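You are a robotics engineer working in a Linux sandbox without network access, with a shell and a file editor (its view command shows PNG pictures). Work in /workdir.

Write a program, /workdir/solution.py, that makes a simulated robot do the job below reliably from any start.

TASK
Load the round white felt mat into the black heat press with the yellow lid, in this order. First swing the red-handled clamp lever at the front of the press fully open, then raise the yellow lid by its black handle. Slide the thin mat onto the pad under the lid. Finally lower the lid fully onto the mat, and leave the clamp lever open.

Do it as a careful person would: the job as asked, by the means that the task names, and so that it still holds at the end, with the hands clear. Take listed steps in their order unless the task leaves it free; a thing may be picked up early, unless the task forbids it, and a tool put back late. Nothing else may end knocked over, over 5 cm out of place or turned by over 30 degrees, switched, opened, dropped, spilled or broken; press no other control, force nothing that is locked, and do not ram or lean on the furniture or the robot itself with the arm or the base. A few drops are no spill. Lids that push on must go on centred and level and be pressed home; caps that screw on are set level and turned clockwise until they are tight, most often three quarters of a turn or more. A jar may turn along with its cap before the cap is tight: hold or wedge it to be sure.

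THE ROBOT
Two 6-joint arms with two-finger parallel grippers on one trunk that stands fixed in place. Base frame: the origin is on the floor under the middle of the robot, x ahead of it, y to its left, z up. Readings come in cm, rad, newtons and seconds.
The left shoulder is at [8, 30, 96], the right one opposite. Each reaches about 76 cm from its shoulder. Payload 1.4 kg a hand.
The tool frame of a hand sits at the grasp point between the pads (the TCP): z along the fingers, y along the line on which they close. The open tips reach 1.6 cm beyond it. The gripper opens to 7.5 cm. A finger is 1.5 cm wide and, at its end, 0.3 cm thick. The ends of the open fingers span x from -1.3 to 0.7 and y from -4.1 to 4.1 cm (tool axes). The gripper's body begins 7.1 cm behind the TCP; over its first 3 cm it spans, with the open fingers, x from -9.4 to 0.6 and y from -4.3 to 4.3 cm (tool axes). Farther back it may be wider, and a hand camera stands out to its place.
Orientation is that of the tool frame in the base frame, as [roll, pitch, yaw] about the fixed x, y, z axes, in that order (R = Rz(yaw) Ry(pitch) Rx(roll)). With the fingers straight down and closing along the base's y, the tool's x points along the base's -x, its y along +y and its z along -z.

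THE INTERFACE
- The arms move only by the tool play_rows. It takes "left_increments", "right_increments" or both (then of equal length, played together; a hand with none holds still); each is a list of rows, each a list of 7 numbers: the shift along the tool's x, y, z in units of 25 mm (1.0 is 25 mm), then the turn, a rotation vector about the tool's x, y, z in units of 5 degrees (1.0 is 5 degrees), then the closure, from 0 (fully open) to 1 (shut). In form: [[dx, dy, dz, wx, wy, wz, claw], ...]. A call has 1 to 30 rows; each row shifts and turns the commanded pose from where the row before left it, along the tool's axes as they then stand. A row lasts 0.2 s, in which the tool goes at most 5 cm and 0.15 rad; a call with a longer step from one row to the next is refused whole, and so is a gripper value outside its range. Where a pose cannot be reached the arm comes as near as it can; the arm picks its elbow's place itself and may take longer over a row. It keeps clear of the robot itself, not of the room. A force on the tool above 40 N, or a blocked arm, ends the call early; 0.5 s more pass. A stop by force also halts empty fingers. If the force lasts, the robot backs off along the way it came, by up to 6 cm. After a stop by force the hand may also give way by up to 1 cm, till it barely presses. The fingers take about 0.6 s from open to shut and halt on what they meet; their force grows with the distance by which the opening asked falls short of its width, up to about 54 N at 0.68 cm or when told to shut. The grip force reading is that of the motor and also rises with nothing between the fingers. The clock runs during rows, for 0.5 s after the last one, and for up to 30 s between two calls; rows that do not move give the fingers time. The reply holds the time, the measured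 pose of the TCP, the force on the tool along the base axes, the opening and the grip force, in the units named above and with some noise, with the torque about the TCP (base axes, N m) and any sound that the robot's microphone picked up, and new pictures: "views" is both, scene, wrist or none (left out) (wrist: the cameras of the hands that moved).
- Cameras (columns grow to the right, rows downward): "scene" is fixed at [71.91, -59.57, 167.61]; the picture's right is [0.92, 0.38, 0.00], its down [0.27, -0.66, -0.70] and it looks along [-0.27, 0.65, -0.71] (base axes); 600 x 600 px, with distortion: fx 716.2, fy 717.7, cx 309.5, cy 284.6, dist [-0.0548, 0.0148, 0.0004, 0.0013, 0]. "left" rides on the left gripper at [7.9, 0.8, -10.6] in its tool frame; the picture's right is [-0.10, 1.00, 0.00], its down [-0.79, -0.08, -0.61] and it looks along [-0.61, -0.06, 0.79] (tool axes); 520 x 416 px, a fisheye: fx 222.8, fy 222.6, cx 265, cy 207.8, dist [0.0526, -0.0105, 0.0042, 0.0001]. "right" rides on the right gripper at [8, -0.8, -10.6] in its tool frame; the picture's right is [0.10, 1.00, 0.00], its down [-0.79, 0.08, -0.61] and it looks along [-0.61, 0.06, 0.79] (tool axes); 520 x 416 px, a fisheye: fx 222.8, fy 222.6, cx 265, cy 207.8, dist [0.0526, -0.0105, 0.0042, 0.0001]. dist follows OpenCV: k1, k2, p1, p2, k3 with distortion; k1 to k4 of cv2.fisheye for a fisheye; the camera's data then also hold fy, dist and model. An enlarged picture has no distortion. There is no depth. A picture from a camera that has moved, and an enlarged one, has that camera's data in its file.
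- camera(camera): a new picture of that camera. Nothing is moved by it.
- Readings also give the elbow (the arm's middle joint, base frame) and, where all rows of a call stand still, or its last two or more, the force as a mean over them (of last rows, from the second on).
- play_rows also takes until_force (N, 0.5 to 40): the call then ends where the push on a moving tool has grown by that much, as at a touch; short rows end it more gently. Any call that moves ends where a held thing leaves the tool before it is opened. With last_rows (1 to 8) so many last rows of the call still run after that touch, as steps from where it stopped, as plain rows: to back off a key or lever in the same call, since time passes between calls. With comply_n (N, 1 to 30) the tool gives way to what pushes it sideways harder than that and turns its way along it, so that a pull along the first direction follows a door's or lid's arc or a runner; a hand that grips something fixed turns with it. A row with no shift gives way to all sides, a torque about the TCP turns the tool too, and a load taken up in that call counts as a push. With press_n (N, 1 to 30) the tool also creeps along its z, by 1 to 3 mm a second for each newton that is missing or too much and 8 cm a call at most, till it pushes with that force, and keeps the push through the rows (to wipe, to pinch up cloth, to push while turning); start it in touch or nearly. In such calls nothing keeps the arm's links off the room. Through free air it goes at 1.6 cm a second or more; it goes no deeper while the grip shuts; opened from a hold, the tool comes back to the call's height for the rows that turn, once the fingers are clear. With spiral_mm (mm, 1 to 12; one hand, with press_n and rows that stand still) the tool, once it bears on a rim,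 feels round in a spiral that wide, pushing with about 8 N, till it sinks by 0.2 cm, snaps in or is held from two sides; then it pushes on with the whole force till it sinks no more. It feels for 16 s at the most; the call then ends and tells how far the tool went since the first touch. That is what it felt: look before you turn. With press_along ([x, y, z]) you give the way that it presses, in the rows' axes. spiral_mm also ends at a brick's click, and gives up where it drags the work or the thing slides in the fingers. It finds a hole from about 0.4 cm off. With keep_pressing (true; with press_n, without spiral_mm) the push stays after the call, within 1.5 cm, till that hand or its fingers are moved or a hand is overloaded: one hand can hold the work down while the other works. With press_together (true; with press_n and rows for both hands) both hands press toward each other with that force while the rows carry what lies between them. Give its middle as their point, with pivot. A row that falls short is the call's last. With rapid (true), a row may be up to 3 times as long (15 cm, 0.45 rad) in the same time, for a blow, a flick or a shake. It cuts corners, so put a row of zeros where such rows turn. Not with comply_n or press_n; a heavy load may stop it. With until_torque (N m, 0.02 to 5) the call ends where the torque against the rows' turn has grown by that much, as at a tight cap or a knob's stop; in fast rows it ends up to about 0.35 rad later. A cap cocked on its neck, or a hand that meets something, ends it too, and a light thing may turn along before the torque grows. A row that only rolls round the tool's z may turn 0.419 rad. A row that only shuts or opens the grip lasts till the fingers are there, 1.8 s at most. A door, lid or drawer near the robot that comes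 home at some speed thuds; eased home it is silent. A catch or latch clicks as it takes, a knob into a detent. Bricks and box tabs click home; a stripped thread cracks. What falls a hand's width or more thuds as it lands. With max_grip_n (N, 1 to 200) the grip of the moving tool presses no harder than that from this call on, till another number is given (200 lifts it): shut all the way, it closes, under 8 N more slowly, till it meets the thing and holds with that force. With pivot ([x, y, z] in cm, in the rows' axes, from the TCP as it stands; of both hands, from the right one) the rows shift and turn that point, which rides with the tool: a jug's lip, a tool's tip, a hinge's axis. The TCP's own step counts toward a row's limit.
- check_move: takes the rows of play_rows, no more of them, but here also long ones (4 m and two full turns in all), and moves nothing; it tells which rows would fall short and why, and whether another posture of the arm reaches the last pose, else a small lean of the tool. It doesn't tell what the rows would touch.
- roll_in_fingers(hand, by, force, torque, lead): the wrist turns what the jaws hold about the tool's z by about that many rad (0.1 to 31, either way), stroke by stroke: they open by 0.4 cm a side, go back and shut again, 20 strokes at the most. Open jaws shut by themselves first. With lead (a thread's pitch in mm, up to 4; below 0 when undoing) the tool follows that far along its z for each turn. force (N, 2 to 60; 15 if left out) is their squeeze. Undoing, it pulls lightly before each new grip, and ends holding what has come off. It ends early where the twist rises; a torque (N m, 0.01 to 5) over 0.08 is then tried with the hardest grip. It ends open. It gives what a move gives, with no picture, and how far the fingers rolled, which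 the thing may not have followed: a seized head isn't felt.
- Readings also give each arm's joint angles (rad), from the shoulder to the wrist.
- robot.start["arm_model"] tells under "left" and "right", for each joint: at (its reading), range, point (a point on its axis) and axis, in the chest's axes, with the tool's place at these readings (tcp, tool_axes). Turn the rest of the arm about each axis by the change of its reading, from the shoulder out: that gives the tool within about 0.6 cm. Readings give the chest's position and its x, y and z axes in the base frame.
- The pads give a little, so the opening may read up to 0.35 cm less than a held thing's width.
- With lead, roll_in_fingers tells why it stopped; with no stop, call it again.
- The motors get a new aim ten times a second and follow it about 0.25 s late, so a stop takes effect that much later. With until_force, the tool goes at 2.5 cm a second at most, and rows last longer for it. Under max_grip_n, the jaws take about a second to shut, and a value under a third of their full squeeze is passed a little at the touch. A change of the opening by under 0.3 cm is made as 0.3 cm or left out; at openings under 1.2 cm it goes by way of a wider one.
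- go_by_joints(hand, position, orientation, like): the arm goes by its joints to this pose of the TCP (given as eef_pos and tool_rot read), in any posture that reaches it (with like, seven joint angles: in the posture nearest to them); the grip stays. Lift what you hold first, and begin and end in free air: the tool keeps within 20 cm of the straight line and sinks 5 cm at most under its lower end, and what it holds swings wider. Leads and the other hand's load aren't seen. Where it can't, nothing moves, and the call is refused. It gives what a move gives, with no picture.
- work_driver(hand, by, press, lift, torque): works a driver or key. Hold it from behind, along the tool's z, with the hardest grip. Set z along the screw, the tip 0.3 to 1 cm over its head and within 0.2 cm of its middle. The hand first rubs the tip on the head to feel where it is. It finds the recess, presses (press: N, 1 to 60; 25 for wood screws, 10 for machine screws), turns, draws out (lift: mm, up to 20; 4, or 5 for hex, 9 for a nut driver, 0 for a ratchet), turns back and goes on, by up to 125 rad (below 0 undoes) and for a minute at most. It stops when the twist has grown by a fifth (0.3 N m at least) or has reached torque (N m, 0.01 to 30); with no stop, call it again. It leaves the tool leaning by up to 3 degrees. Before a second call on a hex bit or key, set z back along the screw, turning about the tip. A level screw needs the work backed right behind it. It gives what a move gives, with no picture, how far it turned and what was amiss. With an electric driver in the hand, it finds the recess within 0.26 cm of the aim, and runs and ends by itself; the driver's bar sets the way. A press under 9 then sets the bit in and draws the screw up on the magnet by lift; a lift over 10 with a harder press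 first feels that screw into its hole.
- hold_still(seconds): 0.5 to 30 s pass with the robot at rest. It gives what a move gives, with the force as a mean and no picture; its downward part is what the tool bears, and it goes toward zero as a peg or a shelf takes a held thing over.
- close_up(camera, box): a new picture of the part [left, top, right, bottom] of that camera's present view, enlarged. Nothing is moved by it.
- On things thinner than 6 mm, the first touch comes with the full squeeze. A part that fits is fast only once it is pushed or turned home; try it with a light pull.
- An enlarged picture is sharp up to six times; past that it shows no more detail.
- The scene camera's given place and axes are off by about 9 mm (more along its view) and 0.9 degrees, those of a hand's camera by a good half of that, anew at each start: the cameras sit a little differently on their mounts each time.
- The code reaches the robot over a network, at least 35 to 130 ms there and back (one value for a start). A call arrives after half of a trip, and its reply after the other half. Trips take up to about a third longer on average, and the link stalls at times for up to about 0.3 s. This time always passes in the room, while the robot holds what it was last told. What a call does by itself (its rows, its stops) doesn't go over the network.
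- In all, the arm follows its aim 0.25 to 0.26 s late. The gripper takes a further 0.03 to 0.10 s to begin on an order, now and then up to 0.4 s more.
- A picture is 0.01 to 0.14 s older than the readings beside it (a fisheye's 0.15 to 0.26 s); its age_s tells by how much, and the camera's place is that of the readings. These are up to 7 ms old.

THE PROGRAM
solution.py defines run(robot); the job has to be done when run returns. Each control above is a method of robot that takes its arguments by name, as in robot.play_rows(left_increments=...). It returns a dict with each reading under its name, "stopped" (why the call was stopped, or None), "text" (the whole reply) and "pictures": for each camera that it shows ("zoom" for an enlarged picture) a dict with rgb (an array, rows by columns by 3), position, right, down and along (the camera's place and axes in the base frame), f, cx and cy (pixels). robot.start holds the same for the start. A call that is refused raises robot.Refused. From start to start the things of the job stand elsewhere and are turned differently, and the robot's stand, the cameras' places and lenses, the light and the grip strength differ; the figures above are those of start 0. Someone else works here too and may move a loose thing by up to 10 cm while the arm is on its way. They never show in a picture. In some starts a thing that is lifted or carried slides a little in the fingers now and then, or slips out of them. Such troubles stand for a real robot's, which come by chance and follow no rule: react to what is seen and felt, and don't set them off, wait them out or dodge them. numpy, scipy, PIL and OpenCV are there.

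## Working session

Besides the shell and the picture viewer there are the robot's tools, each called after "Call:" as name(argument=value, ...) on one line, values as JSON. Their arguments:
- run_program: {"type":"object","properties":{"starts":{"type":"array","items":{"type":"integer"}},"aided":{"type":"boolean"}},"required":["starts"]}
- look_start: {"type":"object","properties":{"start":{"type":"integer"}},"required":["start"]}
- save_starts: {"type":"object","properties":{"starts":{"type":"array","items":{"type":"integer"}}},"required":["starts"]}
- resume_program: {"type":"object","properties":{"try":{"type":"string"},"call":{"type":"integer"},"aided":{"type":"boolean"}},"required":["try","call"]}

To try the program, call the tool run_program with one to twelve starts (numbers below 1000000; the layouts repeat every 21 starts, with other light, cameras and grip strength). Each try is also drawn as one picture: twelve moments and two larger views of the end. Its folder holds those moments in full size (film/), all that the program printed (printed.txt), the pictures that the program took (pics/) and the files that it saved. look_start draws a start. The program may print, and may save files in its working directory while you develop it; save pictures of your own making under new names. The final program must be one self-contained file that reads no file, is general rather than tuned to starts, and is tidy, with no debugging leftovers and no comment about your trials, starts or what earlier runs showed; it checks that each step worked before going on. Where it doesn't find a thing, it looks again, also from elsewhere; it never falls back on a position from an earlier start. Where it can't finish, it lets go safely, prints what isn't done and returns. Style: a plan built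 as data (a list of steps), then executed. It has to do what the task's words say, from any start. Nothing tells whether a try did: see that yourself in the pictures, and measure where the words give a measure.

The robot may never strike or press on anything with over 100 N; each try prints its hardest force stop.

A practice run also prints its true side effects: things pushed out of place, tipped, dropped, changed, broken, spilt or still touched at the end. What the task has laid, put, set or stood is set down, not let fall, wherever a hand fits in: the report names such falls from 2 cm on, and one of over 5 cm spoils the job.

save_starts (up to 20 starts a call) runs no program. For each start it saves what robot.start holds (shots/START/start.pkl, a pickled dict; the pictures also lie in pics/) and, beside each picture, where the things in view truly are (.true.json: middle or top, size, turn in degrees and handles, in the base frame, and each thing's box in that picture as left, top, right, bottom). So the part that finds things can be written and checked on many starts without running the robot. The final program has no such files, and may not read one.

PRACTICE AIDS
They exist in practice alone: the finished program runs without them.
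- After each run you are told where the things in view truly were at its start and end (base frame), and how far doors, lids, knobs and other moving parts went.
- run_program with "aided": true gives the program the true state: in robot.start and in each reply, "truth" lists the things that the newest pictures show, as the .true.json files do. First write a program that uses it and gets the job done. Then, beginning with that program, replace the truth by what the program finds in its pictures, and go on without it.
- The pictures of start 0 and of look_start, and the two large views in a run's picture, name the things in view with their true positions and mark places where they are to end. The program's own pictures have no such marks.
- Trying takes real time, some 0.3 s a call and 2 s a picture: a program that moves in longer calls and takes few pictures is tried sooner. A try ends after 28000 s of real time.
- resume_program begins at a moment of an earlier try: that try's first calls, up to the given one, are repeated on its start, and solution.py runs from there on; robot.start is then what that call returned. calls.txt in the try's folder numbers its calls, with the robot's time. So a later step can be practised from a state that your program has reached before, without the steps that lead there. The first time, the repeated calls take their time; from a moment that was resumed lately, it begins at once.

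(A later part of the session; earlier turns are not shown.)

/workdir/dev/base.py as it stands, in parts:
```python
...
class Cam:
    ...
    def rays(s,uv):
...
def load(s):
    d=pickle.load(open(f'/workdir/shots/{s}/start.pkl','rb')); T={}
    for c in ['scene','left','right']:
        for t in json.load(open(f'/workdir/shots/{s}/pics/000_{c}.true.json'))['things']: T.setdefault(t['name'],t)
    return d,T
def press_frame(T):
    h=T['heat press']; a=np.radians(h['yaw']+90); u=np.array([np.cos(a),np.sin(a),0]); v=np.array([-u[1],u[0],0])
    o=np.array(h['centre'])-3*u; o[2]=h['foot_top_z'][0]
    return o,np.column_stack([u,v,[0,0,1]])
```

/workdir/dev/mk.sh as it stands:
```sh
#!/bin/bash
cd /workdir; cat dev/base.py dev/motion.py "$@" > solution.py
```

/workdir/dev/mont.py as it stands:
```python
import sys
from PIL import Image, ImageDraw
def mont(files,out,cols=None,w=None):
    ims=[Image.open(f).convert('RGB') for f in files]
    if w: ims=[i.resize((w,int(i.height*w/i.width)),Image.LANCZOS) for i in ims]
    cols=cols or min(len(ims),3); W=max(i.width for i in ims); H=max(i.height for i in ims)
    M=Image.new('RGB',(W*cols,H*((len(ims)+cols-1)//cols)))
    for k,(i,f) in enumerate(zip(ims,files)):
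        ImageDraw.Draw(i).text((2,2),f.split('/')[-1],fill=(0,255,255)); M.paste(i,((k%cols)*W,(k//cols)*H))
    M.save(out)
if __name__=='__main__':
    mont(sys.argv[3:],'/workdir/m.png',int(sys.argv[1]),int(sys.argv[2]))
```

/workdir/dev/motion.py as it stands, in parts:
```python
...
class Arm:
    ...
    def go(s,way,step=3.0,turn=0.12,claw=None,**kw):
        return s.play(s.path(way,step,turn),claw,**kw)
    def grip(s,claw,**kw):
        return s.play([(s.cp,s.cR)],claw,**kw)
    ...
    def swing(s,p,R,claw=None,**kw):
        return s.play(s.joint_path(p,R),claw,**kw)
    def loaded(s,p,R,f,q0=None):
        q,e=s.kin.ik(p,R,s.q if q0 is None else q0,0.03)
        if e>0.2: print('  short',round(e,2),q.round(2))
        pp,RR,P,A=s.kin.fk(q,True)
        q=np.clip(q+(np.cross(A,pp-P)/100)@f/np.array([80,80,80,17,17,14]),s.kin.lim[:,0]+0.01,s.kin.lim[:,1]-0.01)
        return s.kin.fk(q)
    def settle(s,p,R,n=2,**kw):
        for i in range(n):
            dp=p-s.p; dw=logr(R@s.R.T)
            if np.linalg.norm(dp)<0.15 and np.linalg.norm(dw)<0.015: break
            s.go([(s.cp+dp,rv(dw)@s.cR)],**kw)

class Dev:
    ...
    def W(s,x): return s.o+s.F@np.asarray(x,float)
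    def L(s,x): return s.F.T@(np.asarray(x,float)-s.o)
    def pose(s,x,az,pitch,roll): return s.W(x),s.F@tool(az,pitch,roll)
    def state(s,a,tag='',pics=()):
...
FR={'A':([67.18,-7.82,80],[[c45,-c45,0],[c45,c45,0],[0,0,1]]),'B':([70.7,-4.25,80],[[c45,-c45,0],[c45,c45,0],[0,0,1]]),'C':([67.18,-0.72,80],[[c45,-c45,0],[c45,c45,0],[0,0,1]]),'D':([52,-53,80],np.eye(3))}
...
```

Call:
resume_program(try="006_start1", call=37, aided=true)

```text
start 1: the program ran to its end; ended at 60 s after 12 calls; force stops 0; side effects: press lid is still touched; picture: runs/011_start1/film.png
truly, at the start (base frame, cm): heat press clamp lever middle [60.5, -14.4, 95.8], turned to -0.0 degrees (shut 0.0, open 65.0); heat press lid middle [70.7, -4.3, 89.9], turned to -0.0 degrees (shut 0.0, open 65.0); felt slipmat middle [46.4, 4.7, 80.1], turned -46.0 degrees; heat press pad top [70.7, -4.2, 87.2], turned -45.0 degrees; board wiper middle [37.5, 23.3, 81.5], turned 135.0 degrees; heat press temperature knob middle [63.3, -18.0, 83.7], turned to -0.0 degrees (shut -135.0, open 135.0); desk fan speed dial middle [57.6, 25.1, 84.7], turned to 0.0 degrees (shut 0.0, open 120.0); sprung clamp tongue middle [61.9, -13.1, 90.0], slid to 0.22 (shut 0.0, open 0.5); heat press switch middle [66.7, -21.7, 83.1], turned to -18.0 degrees (shut -18.0, open 18.0); desk fan middle [62.6, 30.0, 99.9], turned -45.0 degrees; desk fan vanes middle [59.6, 27.1, 106.5], turned to 0.0 degrees (shut 0.0, open 180.0); fan cord middle [67.1, 45.6, 83.8]; fan plug middle [68.5, 50.1, 97.0], turned -45.0 degrees; heat press middle [72.8, -2.1, 88.0], turned -45.0 degrees
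truly, at the end (base frame, cm): heat press clamp lever middle [55.5, -19.4, 89.3], turned to 65.0 degrees (shut 0.0, open 65.0); heat press lid middle [70.7, -4.3, 89.9], turned to -0.0 degrees (shut 0.0, open 65.0); felt slipmat middle [46.4, 4.7, 80.1], turned -46.0 degrees; heat press pad top [70.7, -4.2, 87.2], turned -45.0 degrees; sprung clamp tongue middle [61.9, -13.1, 90.2], slid to -0.0 (shut 0.0, open 0.5); board wiper middle [37.5, 23.3, 81.5], turned 135.0 degrees; heat press temperature knob middle [63.3, -18.0, 83.7], turned to 0.0 degrees (shut -135.0, open 135.0); heat press middle [72.8, -2.1, 88.0], turned -45.0 degrees; heat press switch middle [66.7, -21.7, 83.1], turned to -18.0 degrees (shut -18.0, open 18.0); desk fan speed dial middle [57.6, 25.1, 84.7], turned to 0.0 degrees (shut 0.0, open 120.0); desk fan middle [62.6, 30.0, 99.9], turned -45.0 degrees; desk fan vanes middle [59.6, 27.1, 106.5], turned to 0.0 degrees (shut 0.0, open 180.0); fan cord middle [67.1, 45.6, 83.8]; fan plug middle [68.5, 50.1, 97.0], turned -45.0 degrees
truly, parts that move: heat press clamp lever turns from 0 (shut) to 65 (open) degrees: -0 at the start, -0 to 65 on the way, 65 at the end; heat press lid turns from 0 (shut) to 65 (open) degrees: -0 at the start, -0 to -0 on the way, -0 at the end; heat press temperature knob turns from -135 (shut) to 135 (open) degrees: -0 at the start, -0 to -0 on the way, 0 at the end; desk fan speed dial turns from 0 (shut) to 120 (open) degrees: 0 at the start, 0 to 0 on the way, 0 at the end; sprung clamp tongue slides from 0 (shut) to 5 (open) mm: 2.2 at the start, -0 to 2.2 on the way, -0 at the end; heat press switch turns from -18 (shut) to 18 (open) degrees: -18 at the start, -18 to -18 on the way, -18 at the end;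 desk fan vanes turns from 0 (shut) to 180 (open) degrees: 0 at the start, 0 to 0 on the way, 0 at the end
STOPPED stopped in row 12 (right hand): the arm was blocked; the commanded pose is now the measure 12
f13: t=43.8 p=[-7.52  2.66 16.6 ] cmd=[-7.52  2.66 16.6 ] dR=[0. 0. 0.] gap=2.18 f=[  4.4  -3.4 -14.9] q=[ 0.25  0.72  1.81 -0.84  1.39  1.54] | lever=65.0 lid=-0.0  
  tau [ 0.8  -8.84 -5.17 -3.25 -0.62  0.63]
STOPPED stopped in row 12 (right hand): the arm was blocked; the commanded pose is now the measure 12
f16: t=47.4 p=[-7.5   2.64 16.62] cmd=[-7.5   2.64 16.62] dR=[0. 0. 0.] gap=2.18 f=[ -2.7   0.3 -17. ] q=[ 0.25  0.71  1.8  -0.82  1.39  1.53] | lever=65.0 lid=-0.0  
  tau [  0.5  -10.06  -7.63  -3.95  -0.15   0.76]
STOPPED stopped in row 12 (right hand): the arm was blocked; the commanded pose is now the measure 12
f20: t=51.1 p=[-7.47  2.65 16.63] cmd=[-7.47  2.65 16.63] dR=[0. 0. 0.] gap=2.18 f=[ -4.    0.2 -20.2] q=[ 0.25  0.7   1.79 -0.77  1.4   1.51] | lever=65.0 lid=-0.0  
  tau [  0.88 -11.97  -9.26  -4.72  -0.26   0.91]
STOPPED stopped in row 12 (right hand): the arm was blocked; the commanded pose is now the measure 12
f25: t=54.8 p=[-7.53  2.61 16.65] cmd=[-7.53  2.61 16.65] dR=[0. 0. 0.] gap=2.18 f=[ -0.6  -1.1 -25.3] q=[ 0.26  0.68  1.79 -0.72  1.42  1.5 ] | lever=65.0 lid=-0.0  
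  tau [  0.78 -15.01 -10.79  -5.76  -0.51   1.1 ]
STOPPED stopped in row 9 (right hand): the arm was blocked; the commanded pose is now the measured 12
f30: t=57.4 p=[-7.86  2.55 17.3 ] cmd=[-7.86  2.55 17.3 ] dR=[0. 0. 0.] gap=2.18 f=[ 29.3 -12.9 -10.9] q=[ 0.26  0.66  1.81 -0.74  1.45  1.5 ] | lever=65.0 lid=-0.0  
  tau [-0.07 -6.85  1.57 -1.21 -1.58  0.25]
STOPPED stopped in row 9 (right hand): the arm was blocked; the commanded pose is now the measured 12
f34: t=59.9 p=[-8.13  2.81 16.77] cmd=[-8.13  2.81 16.77] dR=[0. 0. 0.] gap=2.18 f=[-23.8  10.4   1. ] q=[ 0.27  0.64  1.81 -0.66  1.45  1.48] | lever=65.0 lid=-0.0  
  tau [ 0.08  0.77 -4.87 -1.19  1.16  0.2 ]
```

```bash
cd /workdir && cat > dev/e4.py <<'E'

def run(robot):
    D=Dev(robot); D.showmat=True; a=Arm(robot,'right'); st=lambda t,p=():D.state(a,t,p)
    m=D.L(D.T['felt slipmat']['centre'])
    a.go([(a.cp+[0,0,6],a.cR)],claw=0.3)
    P=D.pose([m[0]-3,m[1],12],0,80,0); a.swing(*P); a.settle(*P); st('above',['right'])
    P=D.pose([m[0]-3,m[1],3.5],0,80,0); a.go([P]); a.settle(*P); st('near',['right'])
    for i in range(6):
        a.go([(a.cp+[0,0,-0.7],a.cR)]); st('down%d'%i)
    st('press',['right'])
    a.grip(1); st('pinch',['right','scene'])
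    a.go([(a.cp+D.F@[-5,0,0],a.cR)],step=0.7); st('drag',['right','scene'])
    a.go([(a.cp+D.F@[-5,0,0],a.cR)],step=0.7); st('drag2',['right','scene'])
    a.go([(a.cp+[0,0,8],a.cR)],step=1); st('lift',['right','scene'])
    robot.close_up(camera='scene',box=[170,230,370,430])
E
dev/mk.sh dev/e4.py
```

```text
(no output)
```

Call:
run_program(starts=[8], aided=true)

```text
start 8: the program crashed; ended at 1 s after 1 calls; force stops 0; side effects: none; picture: runs/012_start8/film.png
truly, at the start (base frame, cm): heat press clamp lever middle [60.5, -14.4, 95.8], turned to -0.0 degrees (shut 0.0, open 65.0); heat press lid middle [70.7, -4.3, 89.9], turned to -0.0 degrees (shut 0.0, open 65.0); felt slipmat middle [46.7, 9.8, 80.1], turned 141.0 degrees; heat press pad top [70.7, -4.2, 87.2], turned -45.0 degrees; board wiper middle [37.5, 23.3, 81.5], turned 135.0 degrees; heat press temperature knob middle [63.3, -18.0, 83.7], turned to -0.0 degrees (shut -135.0, open 135.0); desk fan speed dial middle [57.6, 25.1, 84.7], turned to 0.0 degrees (shut 0.0, open 120.0); sprung clamp tongue middle [61.9, -13.1, 90.0], slid to 0.22 (shut 0.0, open 0.5); heat press switch middle [66.7, -21.7, 83.1], turned to -18.0 degrees (shut -18.0, open 18.0); desk fan middle [62.6, 30.0, 99.9], turned -45.0 degrees; desk fan vanes middle [59.6, 27.1, 106.5], turned to 0.0 degrees (shut 0.0, open 180.0); fan cord middle [67.1, 45.6, 83.8]; fan plug middle [68.5, 50.1, 97.0], turned -45.0 degrees; heat press middle [72.8, -2.1, 88.0], turned -45.0 degrees
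truly, at the end (base frame, cm): heat press clamp lever middle [60.5, -14.4, 95.8], turned to -0.0 degrees (shut 0.0, open 65.0); heat press lid middle [70.7, -4.3, 89.9], turned to -0.0 degrees (shut 0.0, open 65.0); felt slipmat middle [46.7, 9.8, 80.1], turned 141.0 degrees; heat press pad top [70.7, -4.2, 87.2], turned -45.0 degrees; board wiper middle [37.5, 23.3, 81.5], turned 135.0 degrees; desk fan speed dial middle [57.6, 25.1, 84.7], turned to 0.0 degrees (shut 0.0, open 120.0); sprung clamp tongue middle [61.9, -13.1, 90.0], slid to 0.22 (shut 0.0, open 0.5); heat press temperature knob middle [63.3, -18.0, 83.7], turned to -0.0 degrees (shut -135.0, open 135.0); heat press switch middle [66.7, -21.7, 83.1], turned to -18.0 degrees (shut -18.0, open 18.0); desk fan middle [62.6, 30.0, 99.9], turned -45.0 degrees; desk fan vanes middle [59.6, 27.1, 106.5], turned to 0.0 degrees (shut 0.0, open 180.0); fan cord middle [67.1, 45.6, 83.8]; fan plug middle [68.5, 50.1, 97.0], turned -45.0 degrees
truly, parts that move: heat press clamp lever turns from 0 (shut) to 65 (open) degrees: -0 at the start, -0 to -0 on the way, -0 at the end; heat press lid turns from 0 (shut) to 65 (open) degrees: -0 at the start, -0 to -0 on the way, -0 at the end; heat press temperature knob turns from -135 (shut) to 135 (open) degrees: -0 at the start, -0 to -0 on the way, -0 at the end; desk fan speed dial turns from 0 (shut) to 120 (open) degrees: 0 at the start, 0 to 0 on the way, 0 at the end; sprung clamp tongue slides from 0 (shut) to 5 (open) mm: 2.2 at the start, 2.2 to 2.2 on the way, 2.2 at the end; heat press switch turns from -18 (shut) to 18 (open) degrees: -18 at the start, -18 to -18 on the way, -18 at the end; desk fan vanes turns from 0 (shut) to 180 (open) degrees: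 0 at the start, 0 to 0 on the way, 0 at the end
Traceback (most recent call last):
  File "solution.py", line 196, in run
    P=D.pose([m[0]-3,m[1],12],0,80,0); a.swing(*P); a.settle(*P); st('above',['right'])
                                       ~~~~~~~^^^^
  File "solution.py", line 139, in swing
    return s.play(s.joint_path(p,R),claw,**kw)
                  ~~~~~~~~~~~~^^^^^
  File "solution.py", line 126, in joint_path
    assert q1 is not None,'unreachable'
           ^^^^^^^^^^^^^^
AssertionError: unreachable
```

```bash
cd /workdir && sed -i 's/,0,80,0)/,0,62,0)/g' dev/e4.py && dev/mk.sh dev/e4.py
```

```text
(no output)
```

Call:
run_program(starts=[8], aided=true)

```text
start 8: the program ran to its end; ended at 23 s after 29 calls; force stops 0; side effects: none; picture: runs/013_start8/film.png
truly, at the start (base frame, cm): heat press clamp lever middle [60.5, -14.4, 95.8], turned to -0.0 degrees (shut 0.0, open 65.0); heat press lid middle [70.7, -4.3, 89.9], turned to -0.0 degrees (shut 0.0, open 65.0); felt slipmat middle [46.7, 9.8, 80.1], turned 141.0 degrees; heat press pad top [70.7, -4.2, 87.2], turned -45.0 degrees; board wiper middle [37.5, 23.3, 81.5], turned 135.0 degrees; heat press temperature knob middle [63.3, -18.0, 83.7], turned to -0.0 degrees (shut -135.0, open 135.0); desk fan speed dial middle [57.6, 25.1, 84.7], turned to 0.0 degrees (shut 0.0, open 120.0); sprung clamp tongue middle [61.9, -13.1, 90.0], slid to 0.22 (shut 0.0, open 0.5); heat press switch middle [66.7, -21.7, 83.1], turned to -18.0 degrees (shut -18.0, open 18.0); desk fan middle [62.6, 30.0, 99.9], turned -45.0 degrees; desk fan vanes middle [59.6, 27.1, 106.5], turned to 0.0 degrees (shut 0.0, open 180.0); fan cord middle [67.1, 45.6, 83.8];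 fan plug middle [68.5, 50.1, 97.0], turned -45.0 degrees; heat press middle [72.8, -2.1, 88.0], turned -45.0 degrees
truly, at the end (base frame, cm): heat press clamp lever middle [60.5, -14.4, 95.8], turned to -0.0 degrees (shut 0.0, open 65.0); heat press lid middle [70.7, -4.3, 89.9], turned to -0.0 degrees (shut 0.0, open 65.0); felt slipmat middle [54.0, 11.1, 80.1], turned 139.0 degrees; heat press pad top [70.7, -4.2, 87.2], turned -45.0 degrees; board wiper middle [37.5, 23.3, 81.5], turned 135.0 degrees; desk fan speed dial middle [57.6, 25.1, 84.7], turned to 0.0 degrees (shut 0.0, open 120.0); sprung clamp tongue middle [61.9, -13.1, 90.0], slid to 0.22 (shut 0.0, open 0.5); heat press temperature knob middle [63.3, -18.0, 83.7], turned to -0.0 degrees (shut -135.0, open 135.0); desk fan middle [62.6, 30.0, 99.9], turned -45.0 degrees; desk fan vanes middle [59.6, 27.1, 106.5], turned to 0.0 degrees (shut 0.0, open 180.0); heat press middle [72.8, -2.1, 88.0], turned -45.0 degrees; heat press switch middle [66.7, -21.7, 83.1], turned to -18.0 degrees (shut -18.0, open 18.0); fan cord middle [67.1, 45.6, 83.8]; fan plug middle [68.5, 50.1, 97.0], turned -45.0 degrees
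truly, parts that move: heat press clamp lever turns from 0 (shut) to 65 (open) degrees: -0 at the start, -0 to -0 on the way, -0 at the end; heat press lid turns from 0 (shut) to 65 (open) degrees: -0 at the start, -0 to -0 on the way, -0 at the end; heat press temperature knob turns from -135 (shut) to 135 (open) degrees: -0 at the start, -0 to -0 on the way, -0 at the end; desk fan speed dial turns from 0 (shut) to 120 (open) degrees: 0 at the start, 0 to 0 on the way, 0 at the end; sprung clamp tongue slides from 0 (shut) to 5 (open) mm: 2.2 at the start, 2.2 to 2.2 on the way, 2.2 at the end; heat press switch turns from -18 (shut) to 18 (open) degrees: -18 at the start, -18 to -18 on the way, -18 at the end; desk fan vanes turns from 0 (shut) to 180 (open) degrees: 0 at the start, 0 to 0 on the way, 0 at the end; hand vacuum power button slides from 0 (shut) to 2 (open) mm: -0 at the start, -0 to -0 on the way, -0 at the end
p=[-9.95 26.93  2.84] cmd=[-10.09  26.93   2.04] dR=[-0.  -0.6 -0.1] gap=5.29 f=[-0.1  0.6  1.9] q=[ 0.77  0.88  1.2   0.57  1.56 -0.01] | lever=-0.0 lid=-0.0 mat=[-1.74 22.27  0.1 ] tilt=0 size=[17.4, 17.4, 0.3] 
down1: t=10.5 p=[-9.91 26.93  2.36] cmd=[-10.09  26.93   1.34] dR=[-0.  -0.7 -0.1] gap=5.29 f=[-0.5  0.8  2.8] q=[ 0.77  0.89  1.21  0.56  1.56 -0.01] | lever=-0.0 lid=-0.0 mat=[-1.74 22.27  0.1 ] tilt=0 size=[17.4, 17.4, 0.3] 
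down2: t=11.3 p=[-9.9  26.87  2.31] cmd=[-10.09  26.93   0.64] dR=[-0.1 -0.8 -0.2] gap=5.29 f=[1.8 0.2 6.3] q=[ 0.77  0.89  1.21  0.55  1.56 -0.01] | lever=-0.0 lid=-0.0 mat=[-1.74 22.27  0.1 ] tilt=0 size=[17.4, 17.4, 0.3] 
down3: t=12.1 p=[-9.86 26.89  2.26] cmd=[-10.09  26.93  -0.06] dR=[-0.1 -0.9 -0.3] gap=5.29 f=[ 1.8 -0.3  7.7] q=[ 0.77  0.89  1.22  0.55  1.57 -0.01] | lever=-0.0 lid=-0.0 mat=[-1.74 22.27  0.1 ] tilt=0 size=[17.4, 17.4, 0.3] 
down4: t=12.9 p=[-9.81 26.84  2.21] cmd=[-10.09  26.93  -0.76] dR=[-0.4 -1.1 -0.3] gap=5.29 f=[ 3.3  0.4 10.4] q=[ 0.78  0.88  1.22  0.54  1.57 -0.01] | lever=-0.0 lid=-0.0 mat=[-1.74 22.27  0.1 ] tilt=0 size=[17.4, 17.4, 0.3] 
down5: t=13.7 p=[-9.74 26.83  2.16] cmd=[-10.09  26.93  -1.46] dR=[-0.4 -1.3 -0.3] gap=5.29 f=[-0.8  0.9 12.2] q=[ 0.78  0.89  1.22  0.53  1.57 -0.01] | lever=-0.0 lid=-0.0 mat=[-1.74 22.27  0.1 ] tilt=0 size=[17.4, 17.4, 0.3] 
press: t=13.7 p=[-9.74 26.83  2.16] cmd=[-10.09  26.93  -1.46] dR=[-0.4 -1.3 -0.3] gap=5.29 f=[-0.8  0.9 12.2] q=[ 0.78  0.89  1.22  0.53  1.57 -0.01] | lever=-0.0 lid=-0.0 mat=[-1.6  22.27  0.3 ] tilt=1 size=[17.4, 17.4, 0.3] 
pinch: t=15.0 p=[-9.21 25.24  2.16] cmd=[-10.09  26.93  -1.46] dR=[-2.8 -2.8 -1.6] gap=0.0 f=[-1.1 -1.2 10.6] q=[ 0.76  0.89  1.23  0.5   1.61 -0.02] | lever=-0.0 lid=-0.0 mat=[-0.96 22.63  0.2 ] tilt=1 size=[17.4, 17.4, 0.3] 
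drag: t=17.4 p=[-10.44  25.63   1.92] cmd=[-15.09  26.93  -1.46] dR=[ -2.1 -10.7  -1.3] gap=0.0 f=[10.9 -2.   2.6] q=[ 0.76  0.75  1.55  0.18  1.59 -0.02] | lever=-0.0 lid=-0.0 mat=[-0.96 22.63  0.1 ] tilt=0 size=[17.4, 17.4, 0.3] 
drag2: t=19.9 p=[-15.24  26.25   1.82] cmd=[-20.09  26.93  -1.46] dR=[ -1.  -11.   -0.5] gap=0.0 f=[ 8.1 -0.8  2.2] q=[ 0.76  0.59  1.84  0.04  1.57 -0.02] | lever=-0.0 lid=-0.0 mat=[-0.96 22.63  0.1 ] tilt=0 size=[17.4, 17.4, 0.3] 
lift: t=22.3 p=[-20.32  26.67   5.8 ] cmd=[-20.09  26.93   6.54] dR=[-0.4  1.  -0.1] gap=0.0 f=[-0.1 -0.6 -3. ] q=[ 0.77  0.47  1.76  0.45  1.57 -0.02] | lever=-0.0 lid=-0.0 mat=[-0.96 22.63  0.1 ] tilt=0 size=[17.4, 17.4, 0.3]
```

```bash
cd /workdir && R=runs/013_start8; head -2 $R/printed.txt | cut -c1-250; python3 dev/mont.py 3 480 $(ls $R/pics/*_right.png | sed -n '2p;4p;5p;6p') $(ls $R/pics/*_scene.png | sed -n '2p') $R/pics/*zoom.png
```

```text
above: t=5.8 p=[-9.96 26.83 11.91] cmd=[-10.09  27.03  11.34] dR=[-0.3 -0.5 -0.4] gap=5.29 f=[1.5 0.9 1.7] q=[ 0.77  0.82  0.94  0.89  1.57 -0.01] | lever=-0.0 lid=-0.0 mat=[-7.04 26.87  0.1 ] tilt=0 size=[17.4, 17.4, 0.3] 
near: t=8.7 p=[-10.15  26.9    3.28] cmd=[-10.09  26.93   2.74] dR=[-0.  -0.3 -0.1] gap=5.29 f=[-4.7 -0.1  0.7] q=[ 0.77  0.87  1.2   0.59  1.56 -0.01] | lever=-0.0 lid=-0.0 mat=[-1.74 22.27  0.1 ] tilt=0 size=[17.4, 17.4, 0.3] 
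```

View /workdir/m.png

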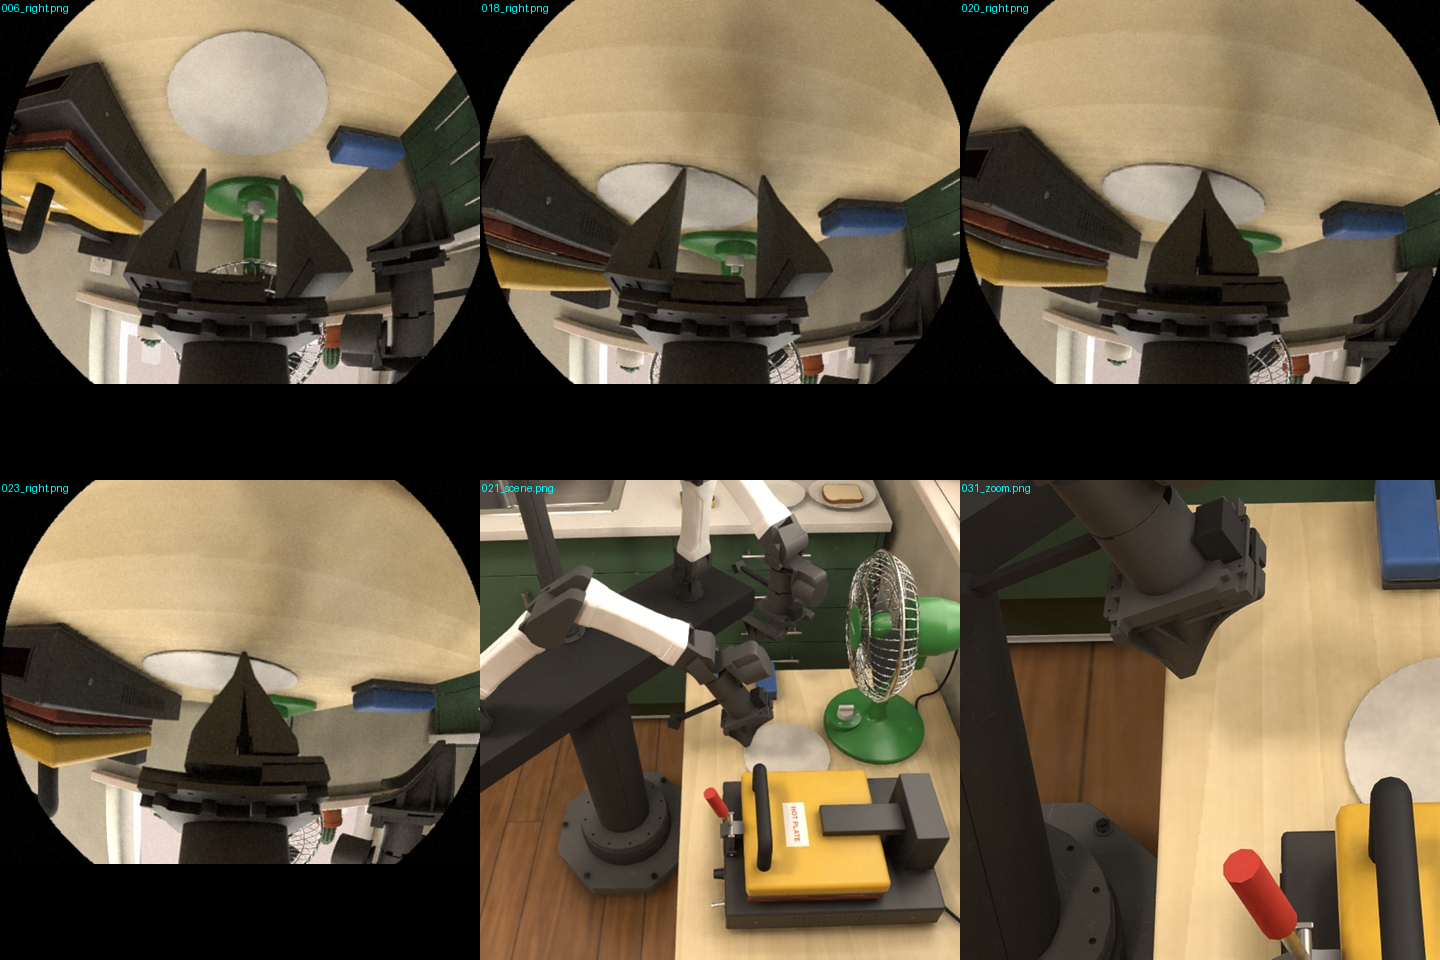

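```bash
cd /workdir && cat > dev/e4.py <<'E'

def run(robot):
    D=Dev(robot,*FR['B']); D.showmat=True; a=Arm(robot,'right'); st=lambda t,p=():D.state(a,t,p)
    st('s',['scene'])
    m=D.L(D.T['felt slipmat']['centre'])
    P=D.pose([m[0]-1,m[1],6],0,55,0); a.swing(*P,claw=0.7)
    P=D.pose([m[0]-1,m[1],3.0],0,55,0); a.go([P]); a.settle(*P); st('near',['right'])
    off=a.cp-a.p
    for z in (2.2,1.6,1.0):
        a.go([(D.W([m[0]-1,m[1],z])+off,a.cR)]); st('down')
    p0=a.p.copy()
    for i in range(1,7):
        p=p0+D.F@[-2.9*i,0.5*i,0]
        a.go([a.loaded(p,P[1],D.F@[-3,0,-6])],step=0.7); st('drag',['scene'])
    st('end',['right'])
    a.go([(a.p+[0,0,8],P[1])],step=1); st('lift',['right','scene'])
E
dev/mk.sh dev/e4.py
```

```text
(no output)
```

Call:
resume_program(try="013_start8", call=26, aided=true)

```text
start 8: the program ran to its end; ended at 44 s after 25 calls; force stops 0; side effects: none; picture: runs/014_start8/film.png
truly, at the start (base frame, cm): heat press clamp lever middle [60.5, -14.4, 95.8], turned to -0.0 degrees (shut 0.0, open 65.0); heat press lid middle [70.7, -4.3, 89.9], turned to -0.0 degrees (shut 0.0, open 65.0); felt slipmat middle [46.7, 9.8, 80.1], turned 141.0 degrees; heat press pad top [70.7, -4.2, 87.2], turned -45.0 degrees; board wiper middle [37.5, 23.3, 81.5], turned 135.0 degrees; heat press temperature knob middle [63.3, -18.0, 83.7], turned to -0.0 degrees (shut -135.0, open 135.0); desk fan speed dial middle [57.6, 25.1, 84.7], turned to 0.0 degrees (shut 0.0, open 120.0); sprung clamp tongue middle [61.9, -13.1, 90.0], slid to 0.22 (shut 0.0, open 0.5); heat press switch middle [66.7, -21.7, 83.1], turned to -18.0 degrees (shut -18.0, open 18.0); desk fan middle [62.6, 30.0, 99.9], turned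 -45.0 degrees; desk fan vanes middle [59.6, 27.1, 106.5], turned to 0.0 degrees (shut 0.0, open 180.0); fan cord middle [67.1, 45.6, 83.8]; fan plug middle [68.5, 50.1, 97.0], turned -45.0 degrees; heat press middle [72.8, -2.1, 88.0], turned -45.0 degrees
truly, at the end (base frame, cm): heat press clamp lever middle [60.5, -14.4, 95.8], turned to -0.0 degrees (shut 0.0, open 65.0); heat press lid middle [70.7, -4.3, 89.9], turned to -0.0 degrees (shut 0.0, open 65.0); felt slipmat middle [39.8, 0.5, 80.1], turned 138.0 degrees; heat press pad top [70.7, -4.2, 87.2], turned -45.0 degrees; board wiper middle [37.5, 23.3, 81.5], turned 135.0 degrees; sprung clamp tongue middle [61.9, -13.1, 90.0], slid to 0.22 (shut 0.0, open 0.5); desk fan speed dial middle [57.6, 25.1, 84.7], turned to 0.0 degrees (shut 0.0, open 120.0); heat press temperature knob middle [63.3, -18.0, 83.7], turned to -0.0 degrees (shut -135.0, open 135.0); desk fan middle [62.6, 30.0, 99.9], turned -45.0 degrees; desk fan vanes middle [59.6, 27.1, 106.5], turned to 0.0 degrees (shut 0.0, open 180.0); heat press middle [72.8, -2.1, 88.0], turned -45.0 degrees; heat press switch middle [66.7, -21.7, 83.1], turned to -18.0 degrees (shut -18.0, open 18.0); fan cord middle [67.1, 45.6, 83.8]; fan plug middle [68.5, 50.1, 97.0], turned -45.0 degrees
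truly, parts that move: heat press clamp lever turns from 0 (shut) to 65 (open) degrees: -0 at the start, -0 to -0 on the way, -0 at the end; heat press lid turns from 0 (shut) to 65 (open) degrees: -0 at the start, -0 to -0 on the way, -0 at the end; heat press temperature knob turns from -135 (shut) to 135 (open) degrees: -0 at the start, -0 to -0 on the way, -0 at the end; desk fan speed dial turns from 0 (shut) to 120 (open) degrees: 0 at the start, 0 to 0 on the way, 0 at the end; sprung clamp tongue slides from 0 (shut) to 5 (open) mm: 2.2 at the start, 2.2 to 2.2 on the way, 2.2 at the end; heat press switch turns from -18 (shut) to 18 (open) degrees: -18 at the start, -18 to -18 on the way, -18 at the end; desk fan vanes turns from 0 (shut) to 180 (open) degrees: 0 at the start, 0 to 0 on the way, 0 at the end; hand vacuum power button slides from 0 (shut) to 2 (open) mm: -0 at the start, -0 to -0 on the way, -0 at the end
8 p=[-1.85 22.7   2.81] cmd=[-2.05 22.16  2.04] dR=[ 0.6 -0.3  0.2] gap=2.21 f=[ 1.8 -0.1  0.1] q=[ 0.7   1.22  0.6   0.71  1.52 -0.07] | lever=-0.0 lid=-0.0 mat=[-0.95 22.66  0.1 ] tilt=0 size=[17.4, 17.4, 0.3] 
down: t=28.6 p=[-1.66 22.63  2.56] cmd=[-2.05 22.16  1.44] dR=[ 0.6 -0.8  0.2] gap=2.21 f=[12.2 -0.8  0.4] q=[ 0.7   1.22  0.62  0.68  1.52 -0.07] | lever=-0.0 lid=-0.0 mat=[-0.95 22.66  0.1 ] tilt=0 size=[17.4, 17.4, 0.3] 
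down: t=29.4 p=[-1.52 22.65  2.5 ] cmd=[-2.05 22.16  0.84] dR=[ 0.6 -1.2  0.1] gap=2.21 f=[3.  0.3 1.9] q=[ 0.7   1.22  0.62  0.67  1.52 -0.07] | lever=-0.0 lid=-0.0 mat=[-0.95 22.66  0.1 ] tilt=0 size=[17.4, 17.4, 0.3] 
drag: t=32.0 p=[-3.87 23.16  2.29] cmd=[-7.94 23.29 -2.02] dR=[ -0.6 -10.3   0.6] gap=2.21 f=[ 8.8 -1.1  3.5] q=[ 0.7   1.05  0.95  0.51  1.52 -0.07] | lever=-0.0 lid=-0.0 mat=[-3.08 22.8   0.1 ] tilt=0 size=[17.4, 17.4, 0.3] 
drag: t=33.7 p=[-6.81 23.55  2.27] cmd=[-10.93  23.8   -1.75] dR=[-0.5 -9.9  0.4] gap=2.21 f=[ 9.8 -1.4  3.8] q=[ 0.7   0.91  1.22  0.39  1.52 -0.07] | lever=-0.0 lid=-0.0 mat=[-5.98 23.16  0.1 ] tilt=0 size=[17.4, 17.4, 0.3] 
drag: t=35.5 p=[-9.92 24.05  2.23] cmd=[-13.88  24.3   -1.48] dR=[-0.3 -9.3  0.3] gap=2.21 f=[ 6.2 -1.   2.5] q=[ 0.71  0.79  1.44  0.3   1.52 -0.06] | lever=-0.0 lid=-0.0 mat=[-9.02 23.65  0.1 ] tilt=0 size=[17.4, 17.4, 0.3] 
drag: t=37.2 p=[-12.93  24.55   2.21] cmd=[-16.8   24.79  -1.22] dR=[-0.4 -9.1  0.5] gap=2.21 f=[ 7.6 -0.6  2.3] q=[ 0.72  0.68  1.63  0.22  1.53 -0.06] | lever=-0.0 lid=-0.0 mat=[-11.99  24.08   0.1 ] tilt=0 size=[17.4, 17.4, 0.3] 
drag: t=38.9 p=[-15.97  25.13   2.17] cmd=[-19.71  25.28  -0.96] dR=[-0.4 -8.7  0.5] gap=2.21 f=[ 5.9 -1.5  2.5] q=[ 0.73  0.59  1.79  0.15  1.54 -0.05] | lever=-0.0 lid=-0.0 mat=[-14.96  24.64   0.1 ] tilt=0 size=[17.4, 17.4, 0.3] 
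drag: t=40.6 p=[-18.82  25.61   2.15] cmd=[-22.61  25.76  -0.73] dR=[-0.4 -8.2  0.5] gap=2.21 f=[ 6.7 -0.6  1. ] q=[ 0.74  0.5   1.94  0.1   1.54 -0.05] | lever=-0.0 lid=-0.0 mat=[-17.57  25.14   0.1 ] tilt=0 size=[17.4, 17.4, 0.3] 
end: t=40.6 p=[-18.82  25.61   2.15] cmd=[-22.61  25.76  -0.73] dR=[-0.4 -8.2  0.5] gap=2.21 f=[ 6.7 -0.6  1. ] q=[ 0.74  0.5   1.94  0.1   1.54 -0.05] | lever=-0.0 lid=-0.0 mat=[-17.57  25.14   0.1 ] tilt=0 size=[17.4, 17.4, 0.3] 
lift: t=43.8 p=[-18.83  25.72  10.13] cmd=[-18.82  25.61  10.15] dR=[0.3 0.2 0.3] gap=2.21 f=[-5.4 -0.3 -2.8] q=[ 0.74  0.36  1.79  0.39  1.54 -0.04] | lever=-0.0 lid=-0.0 mat=[-18.49  25.21   0.1 ] tilt=0 size=[17.4, 17.4, 0.3]
```

```bash
cd /workdir && python3 - <<'E'
from PIL import Image
M=Image.new('RGB',(1800,900))
for i,s in enumerate((15,1)):
    M.paste(Image.open(f'shots/{s}/pics/000_scene.png').resize((900,900),Image.LANCZOS),(900*i,0))
M.save('m.png')
E
```

```text
(no output)
```

View /workdir/m.png

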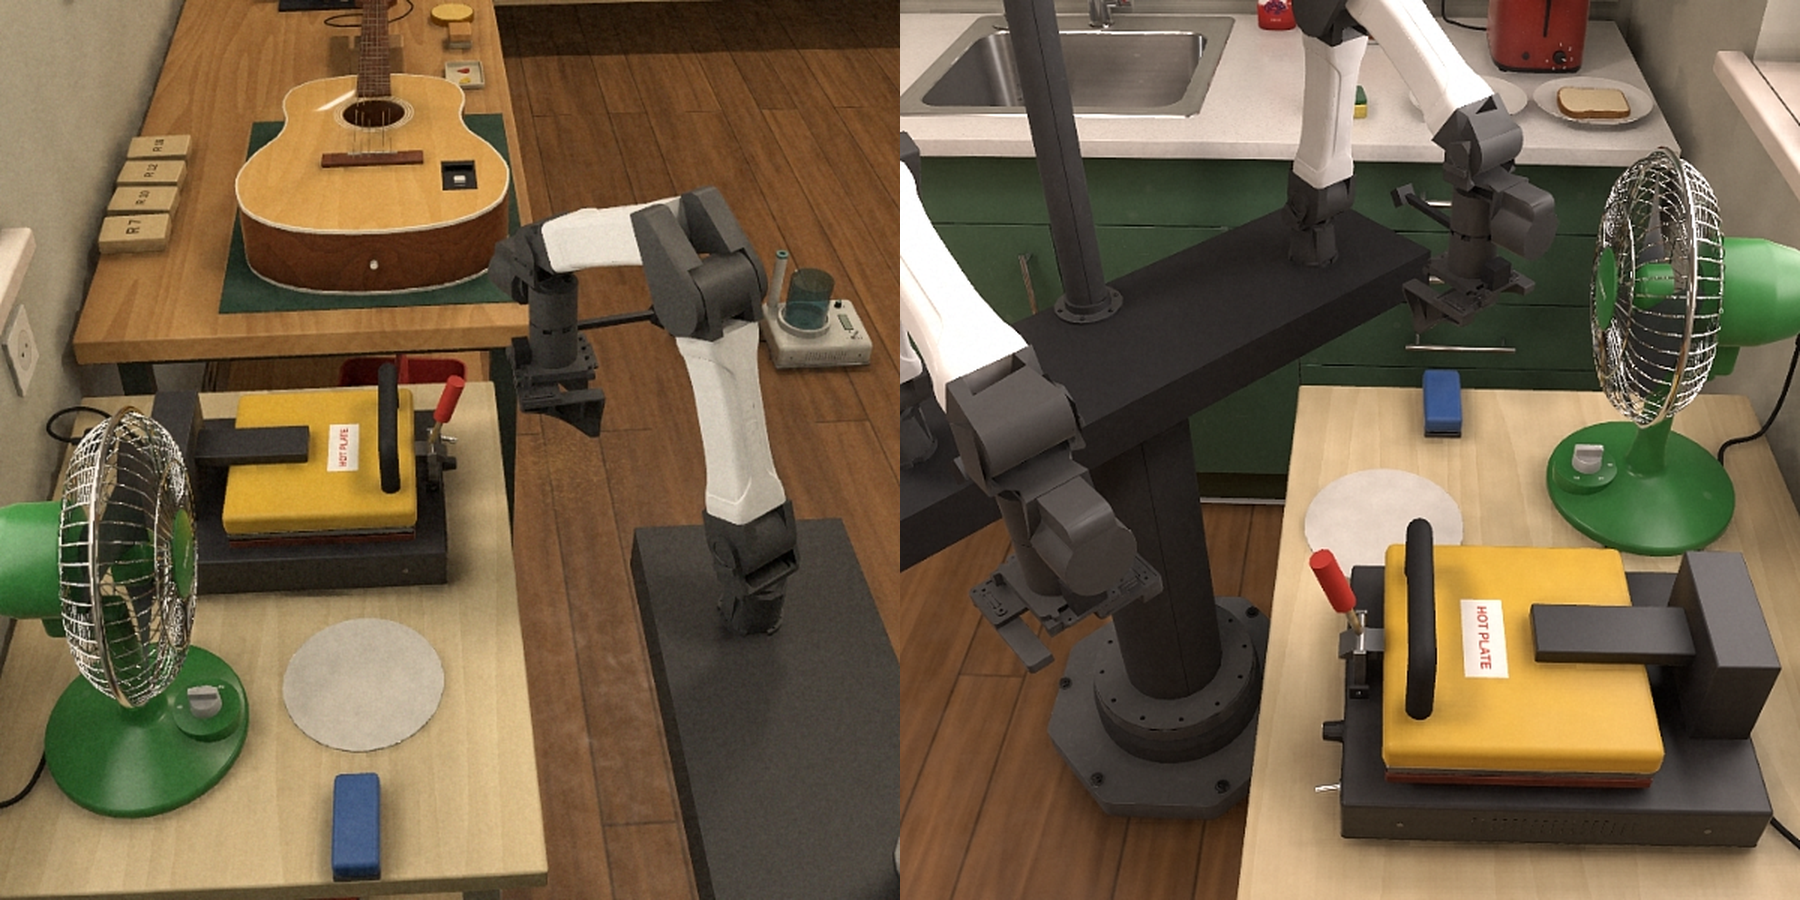

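```bash
cd /workdir/dev && cat > meas2.py <<'E'
from base import *
np.set_printoptions(precision=1,suppress=True)
def mk(s):
    d,T=load(s); o,F=press_frame(T); c=Cam(d['pictures']['scene'])
    def on(uv,ax,val,loc=True):
        ra=c.rays(np.array(uv)/1.5)[0]; p=c.p
        if loc: ra=F.T@ra; p=F.T@(p-o)
        return p+ra*(val-p[ax])/ra[ax]
    return on,T,o,F
on,T,o,F=mk(15)
print('mat check',on((364,684),2,0.2),F.T@(T['felt slipmat']['centre']-o))
print('table corners',on((493,382),2,0),on((547,873),2,0))
print('J1 foot',on((750,615),1,-30,False))
for z in (88,89.5): print('beam',on((636,527),2,z,False),on((842,519),2,z,False),on((720,898),2,z,False))
print('cage front',on((195,550),1,30),'back',on((62,560),1,30),'rim top',on((135,408),2,38))
on,T,o,F=mk(1)
print('mat check',on((484,522),2,0.2),F.T@(T['felt slipmat']['centre']-o))
print('J1 foot',on((412,255),1,30,False))
for z in (88,89.5): print('beam',on((530,254),2,z,False),on((445,203),2,z,False),on((190,420),2,z,False),'post',on((188,303),2,z,False))
print('beam bottom',on((525,295),0,16,False))
print('cage front',on((693,290),1,30),'back',on((822,290),1,30))
print('table',on((402,386),2,0))
E
python3 meas2.py
```

```text
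mat check [-5.6 25.4  0.2] [-4.4 25.3  0.1]
table corners [-23.3 -24.7  -0. ] [-22.9  47.9   0. ]
J1 foot [  4.7 -30.   85.9]
beam [ 15.4 -41.6  88. ] [ -8.4 -41.4  88. ] [15.3  2.2 88. ]
beam [ 15.8 -40.2  89.5] [ -7.6 -40.   89.5] [15.7  2.9 89.5]
cage front [ 7.8 30.  27.3] back [19.7 30.  26.7] rim top [12.2 22.9 38. ]
mat check [-10.5  24.3   0.2] [-10.9  23.5   0.1]
J1 foot [ 6.8 30.  87.4]
beam [18.8 41.4 88. ] [-0.5 43.1 88. ] [ 17.4 -12.5  88. ] post [-3.6  0.1 88. ]
beam [20.6 39.5 89.5] [ 1.6 41.2 89.5] [ 19.1 -13.3  89.5] post [-1.4 -1.  89.5]
beam bottom [16.  43.9 78.9]
cage front [ 9.5 30.  26.9] back [22.  30.  27.1]
table [-21.2  48.8   0. ]
```

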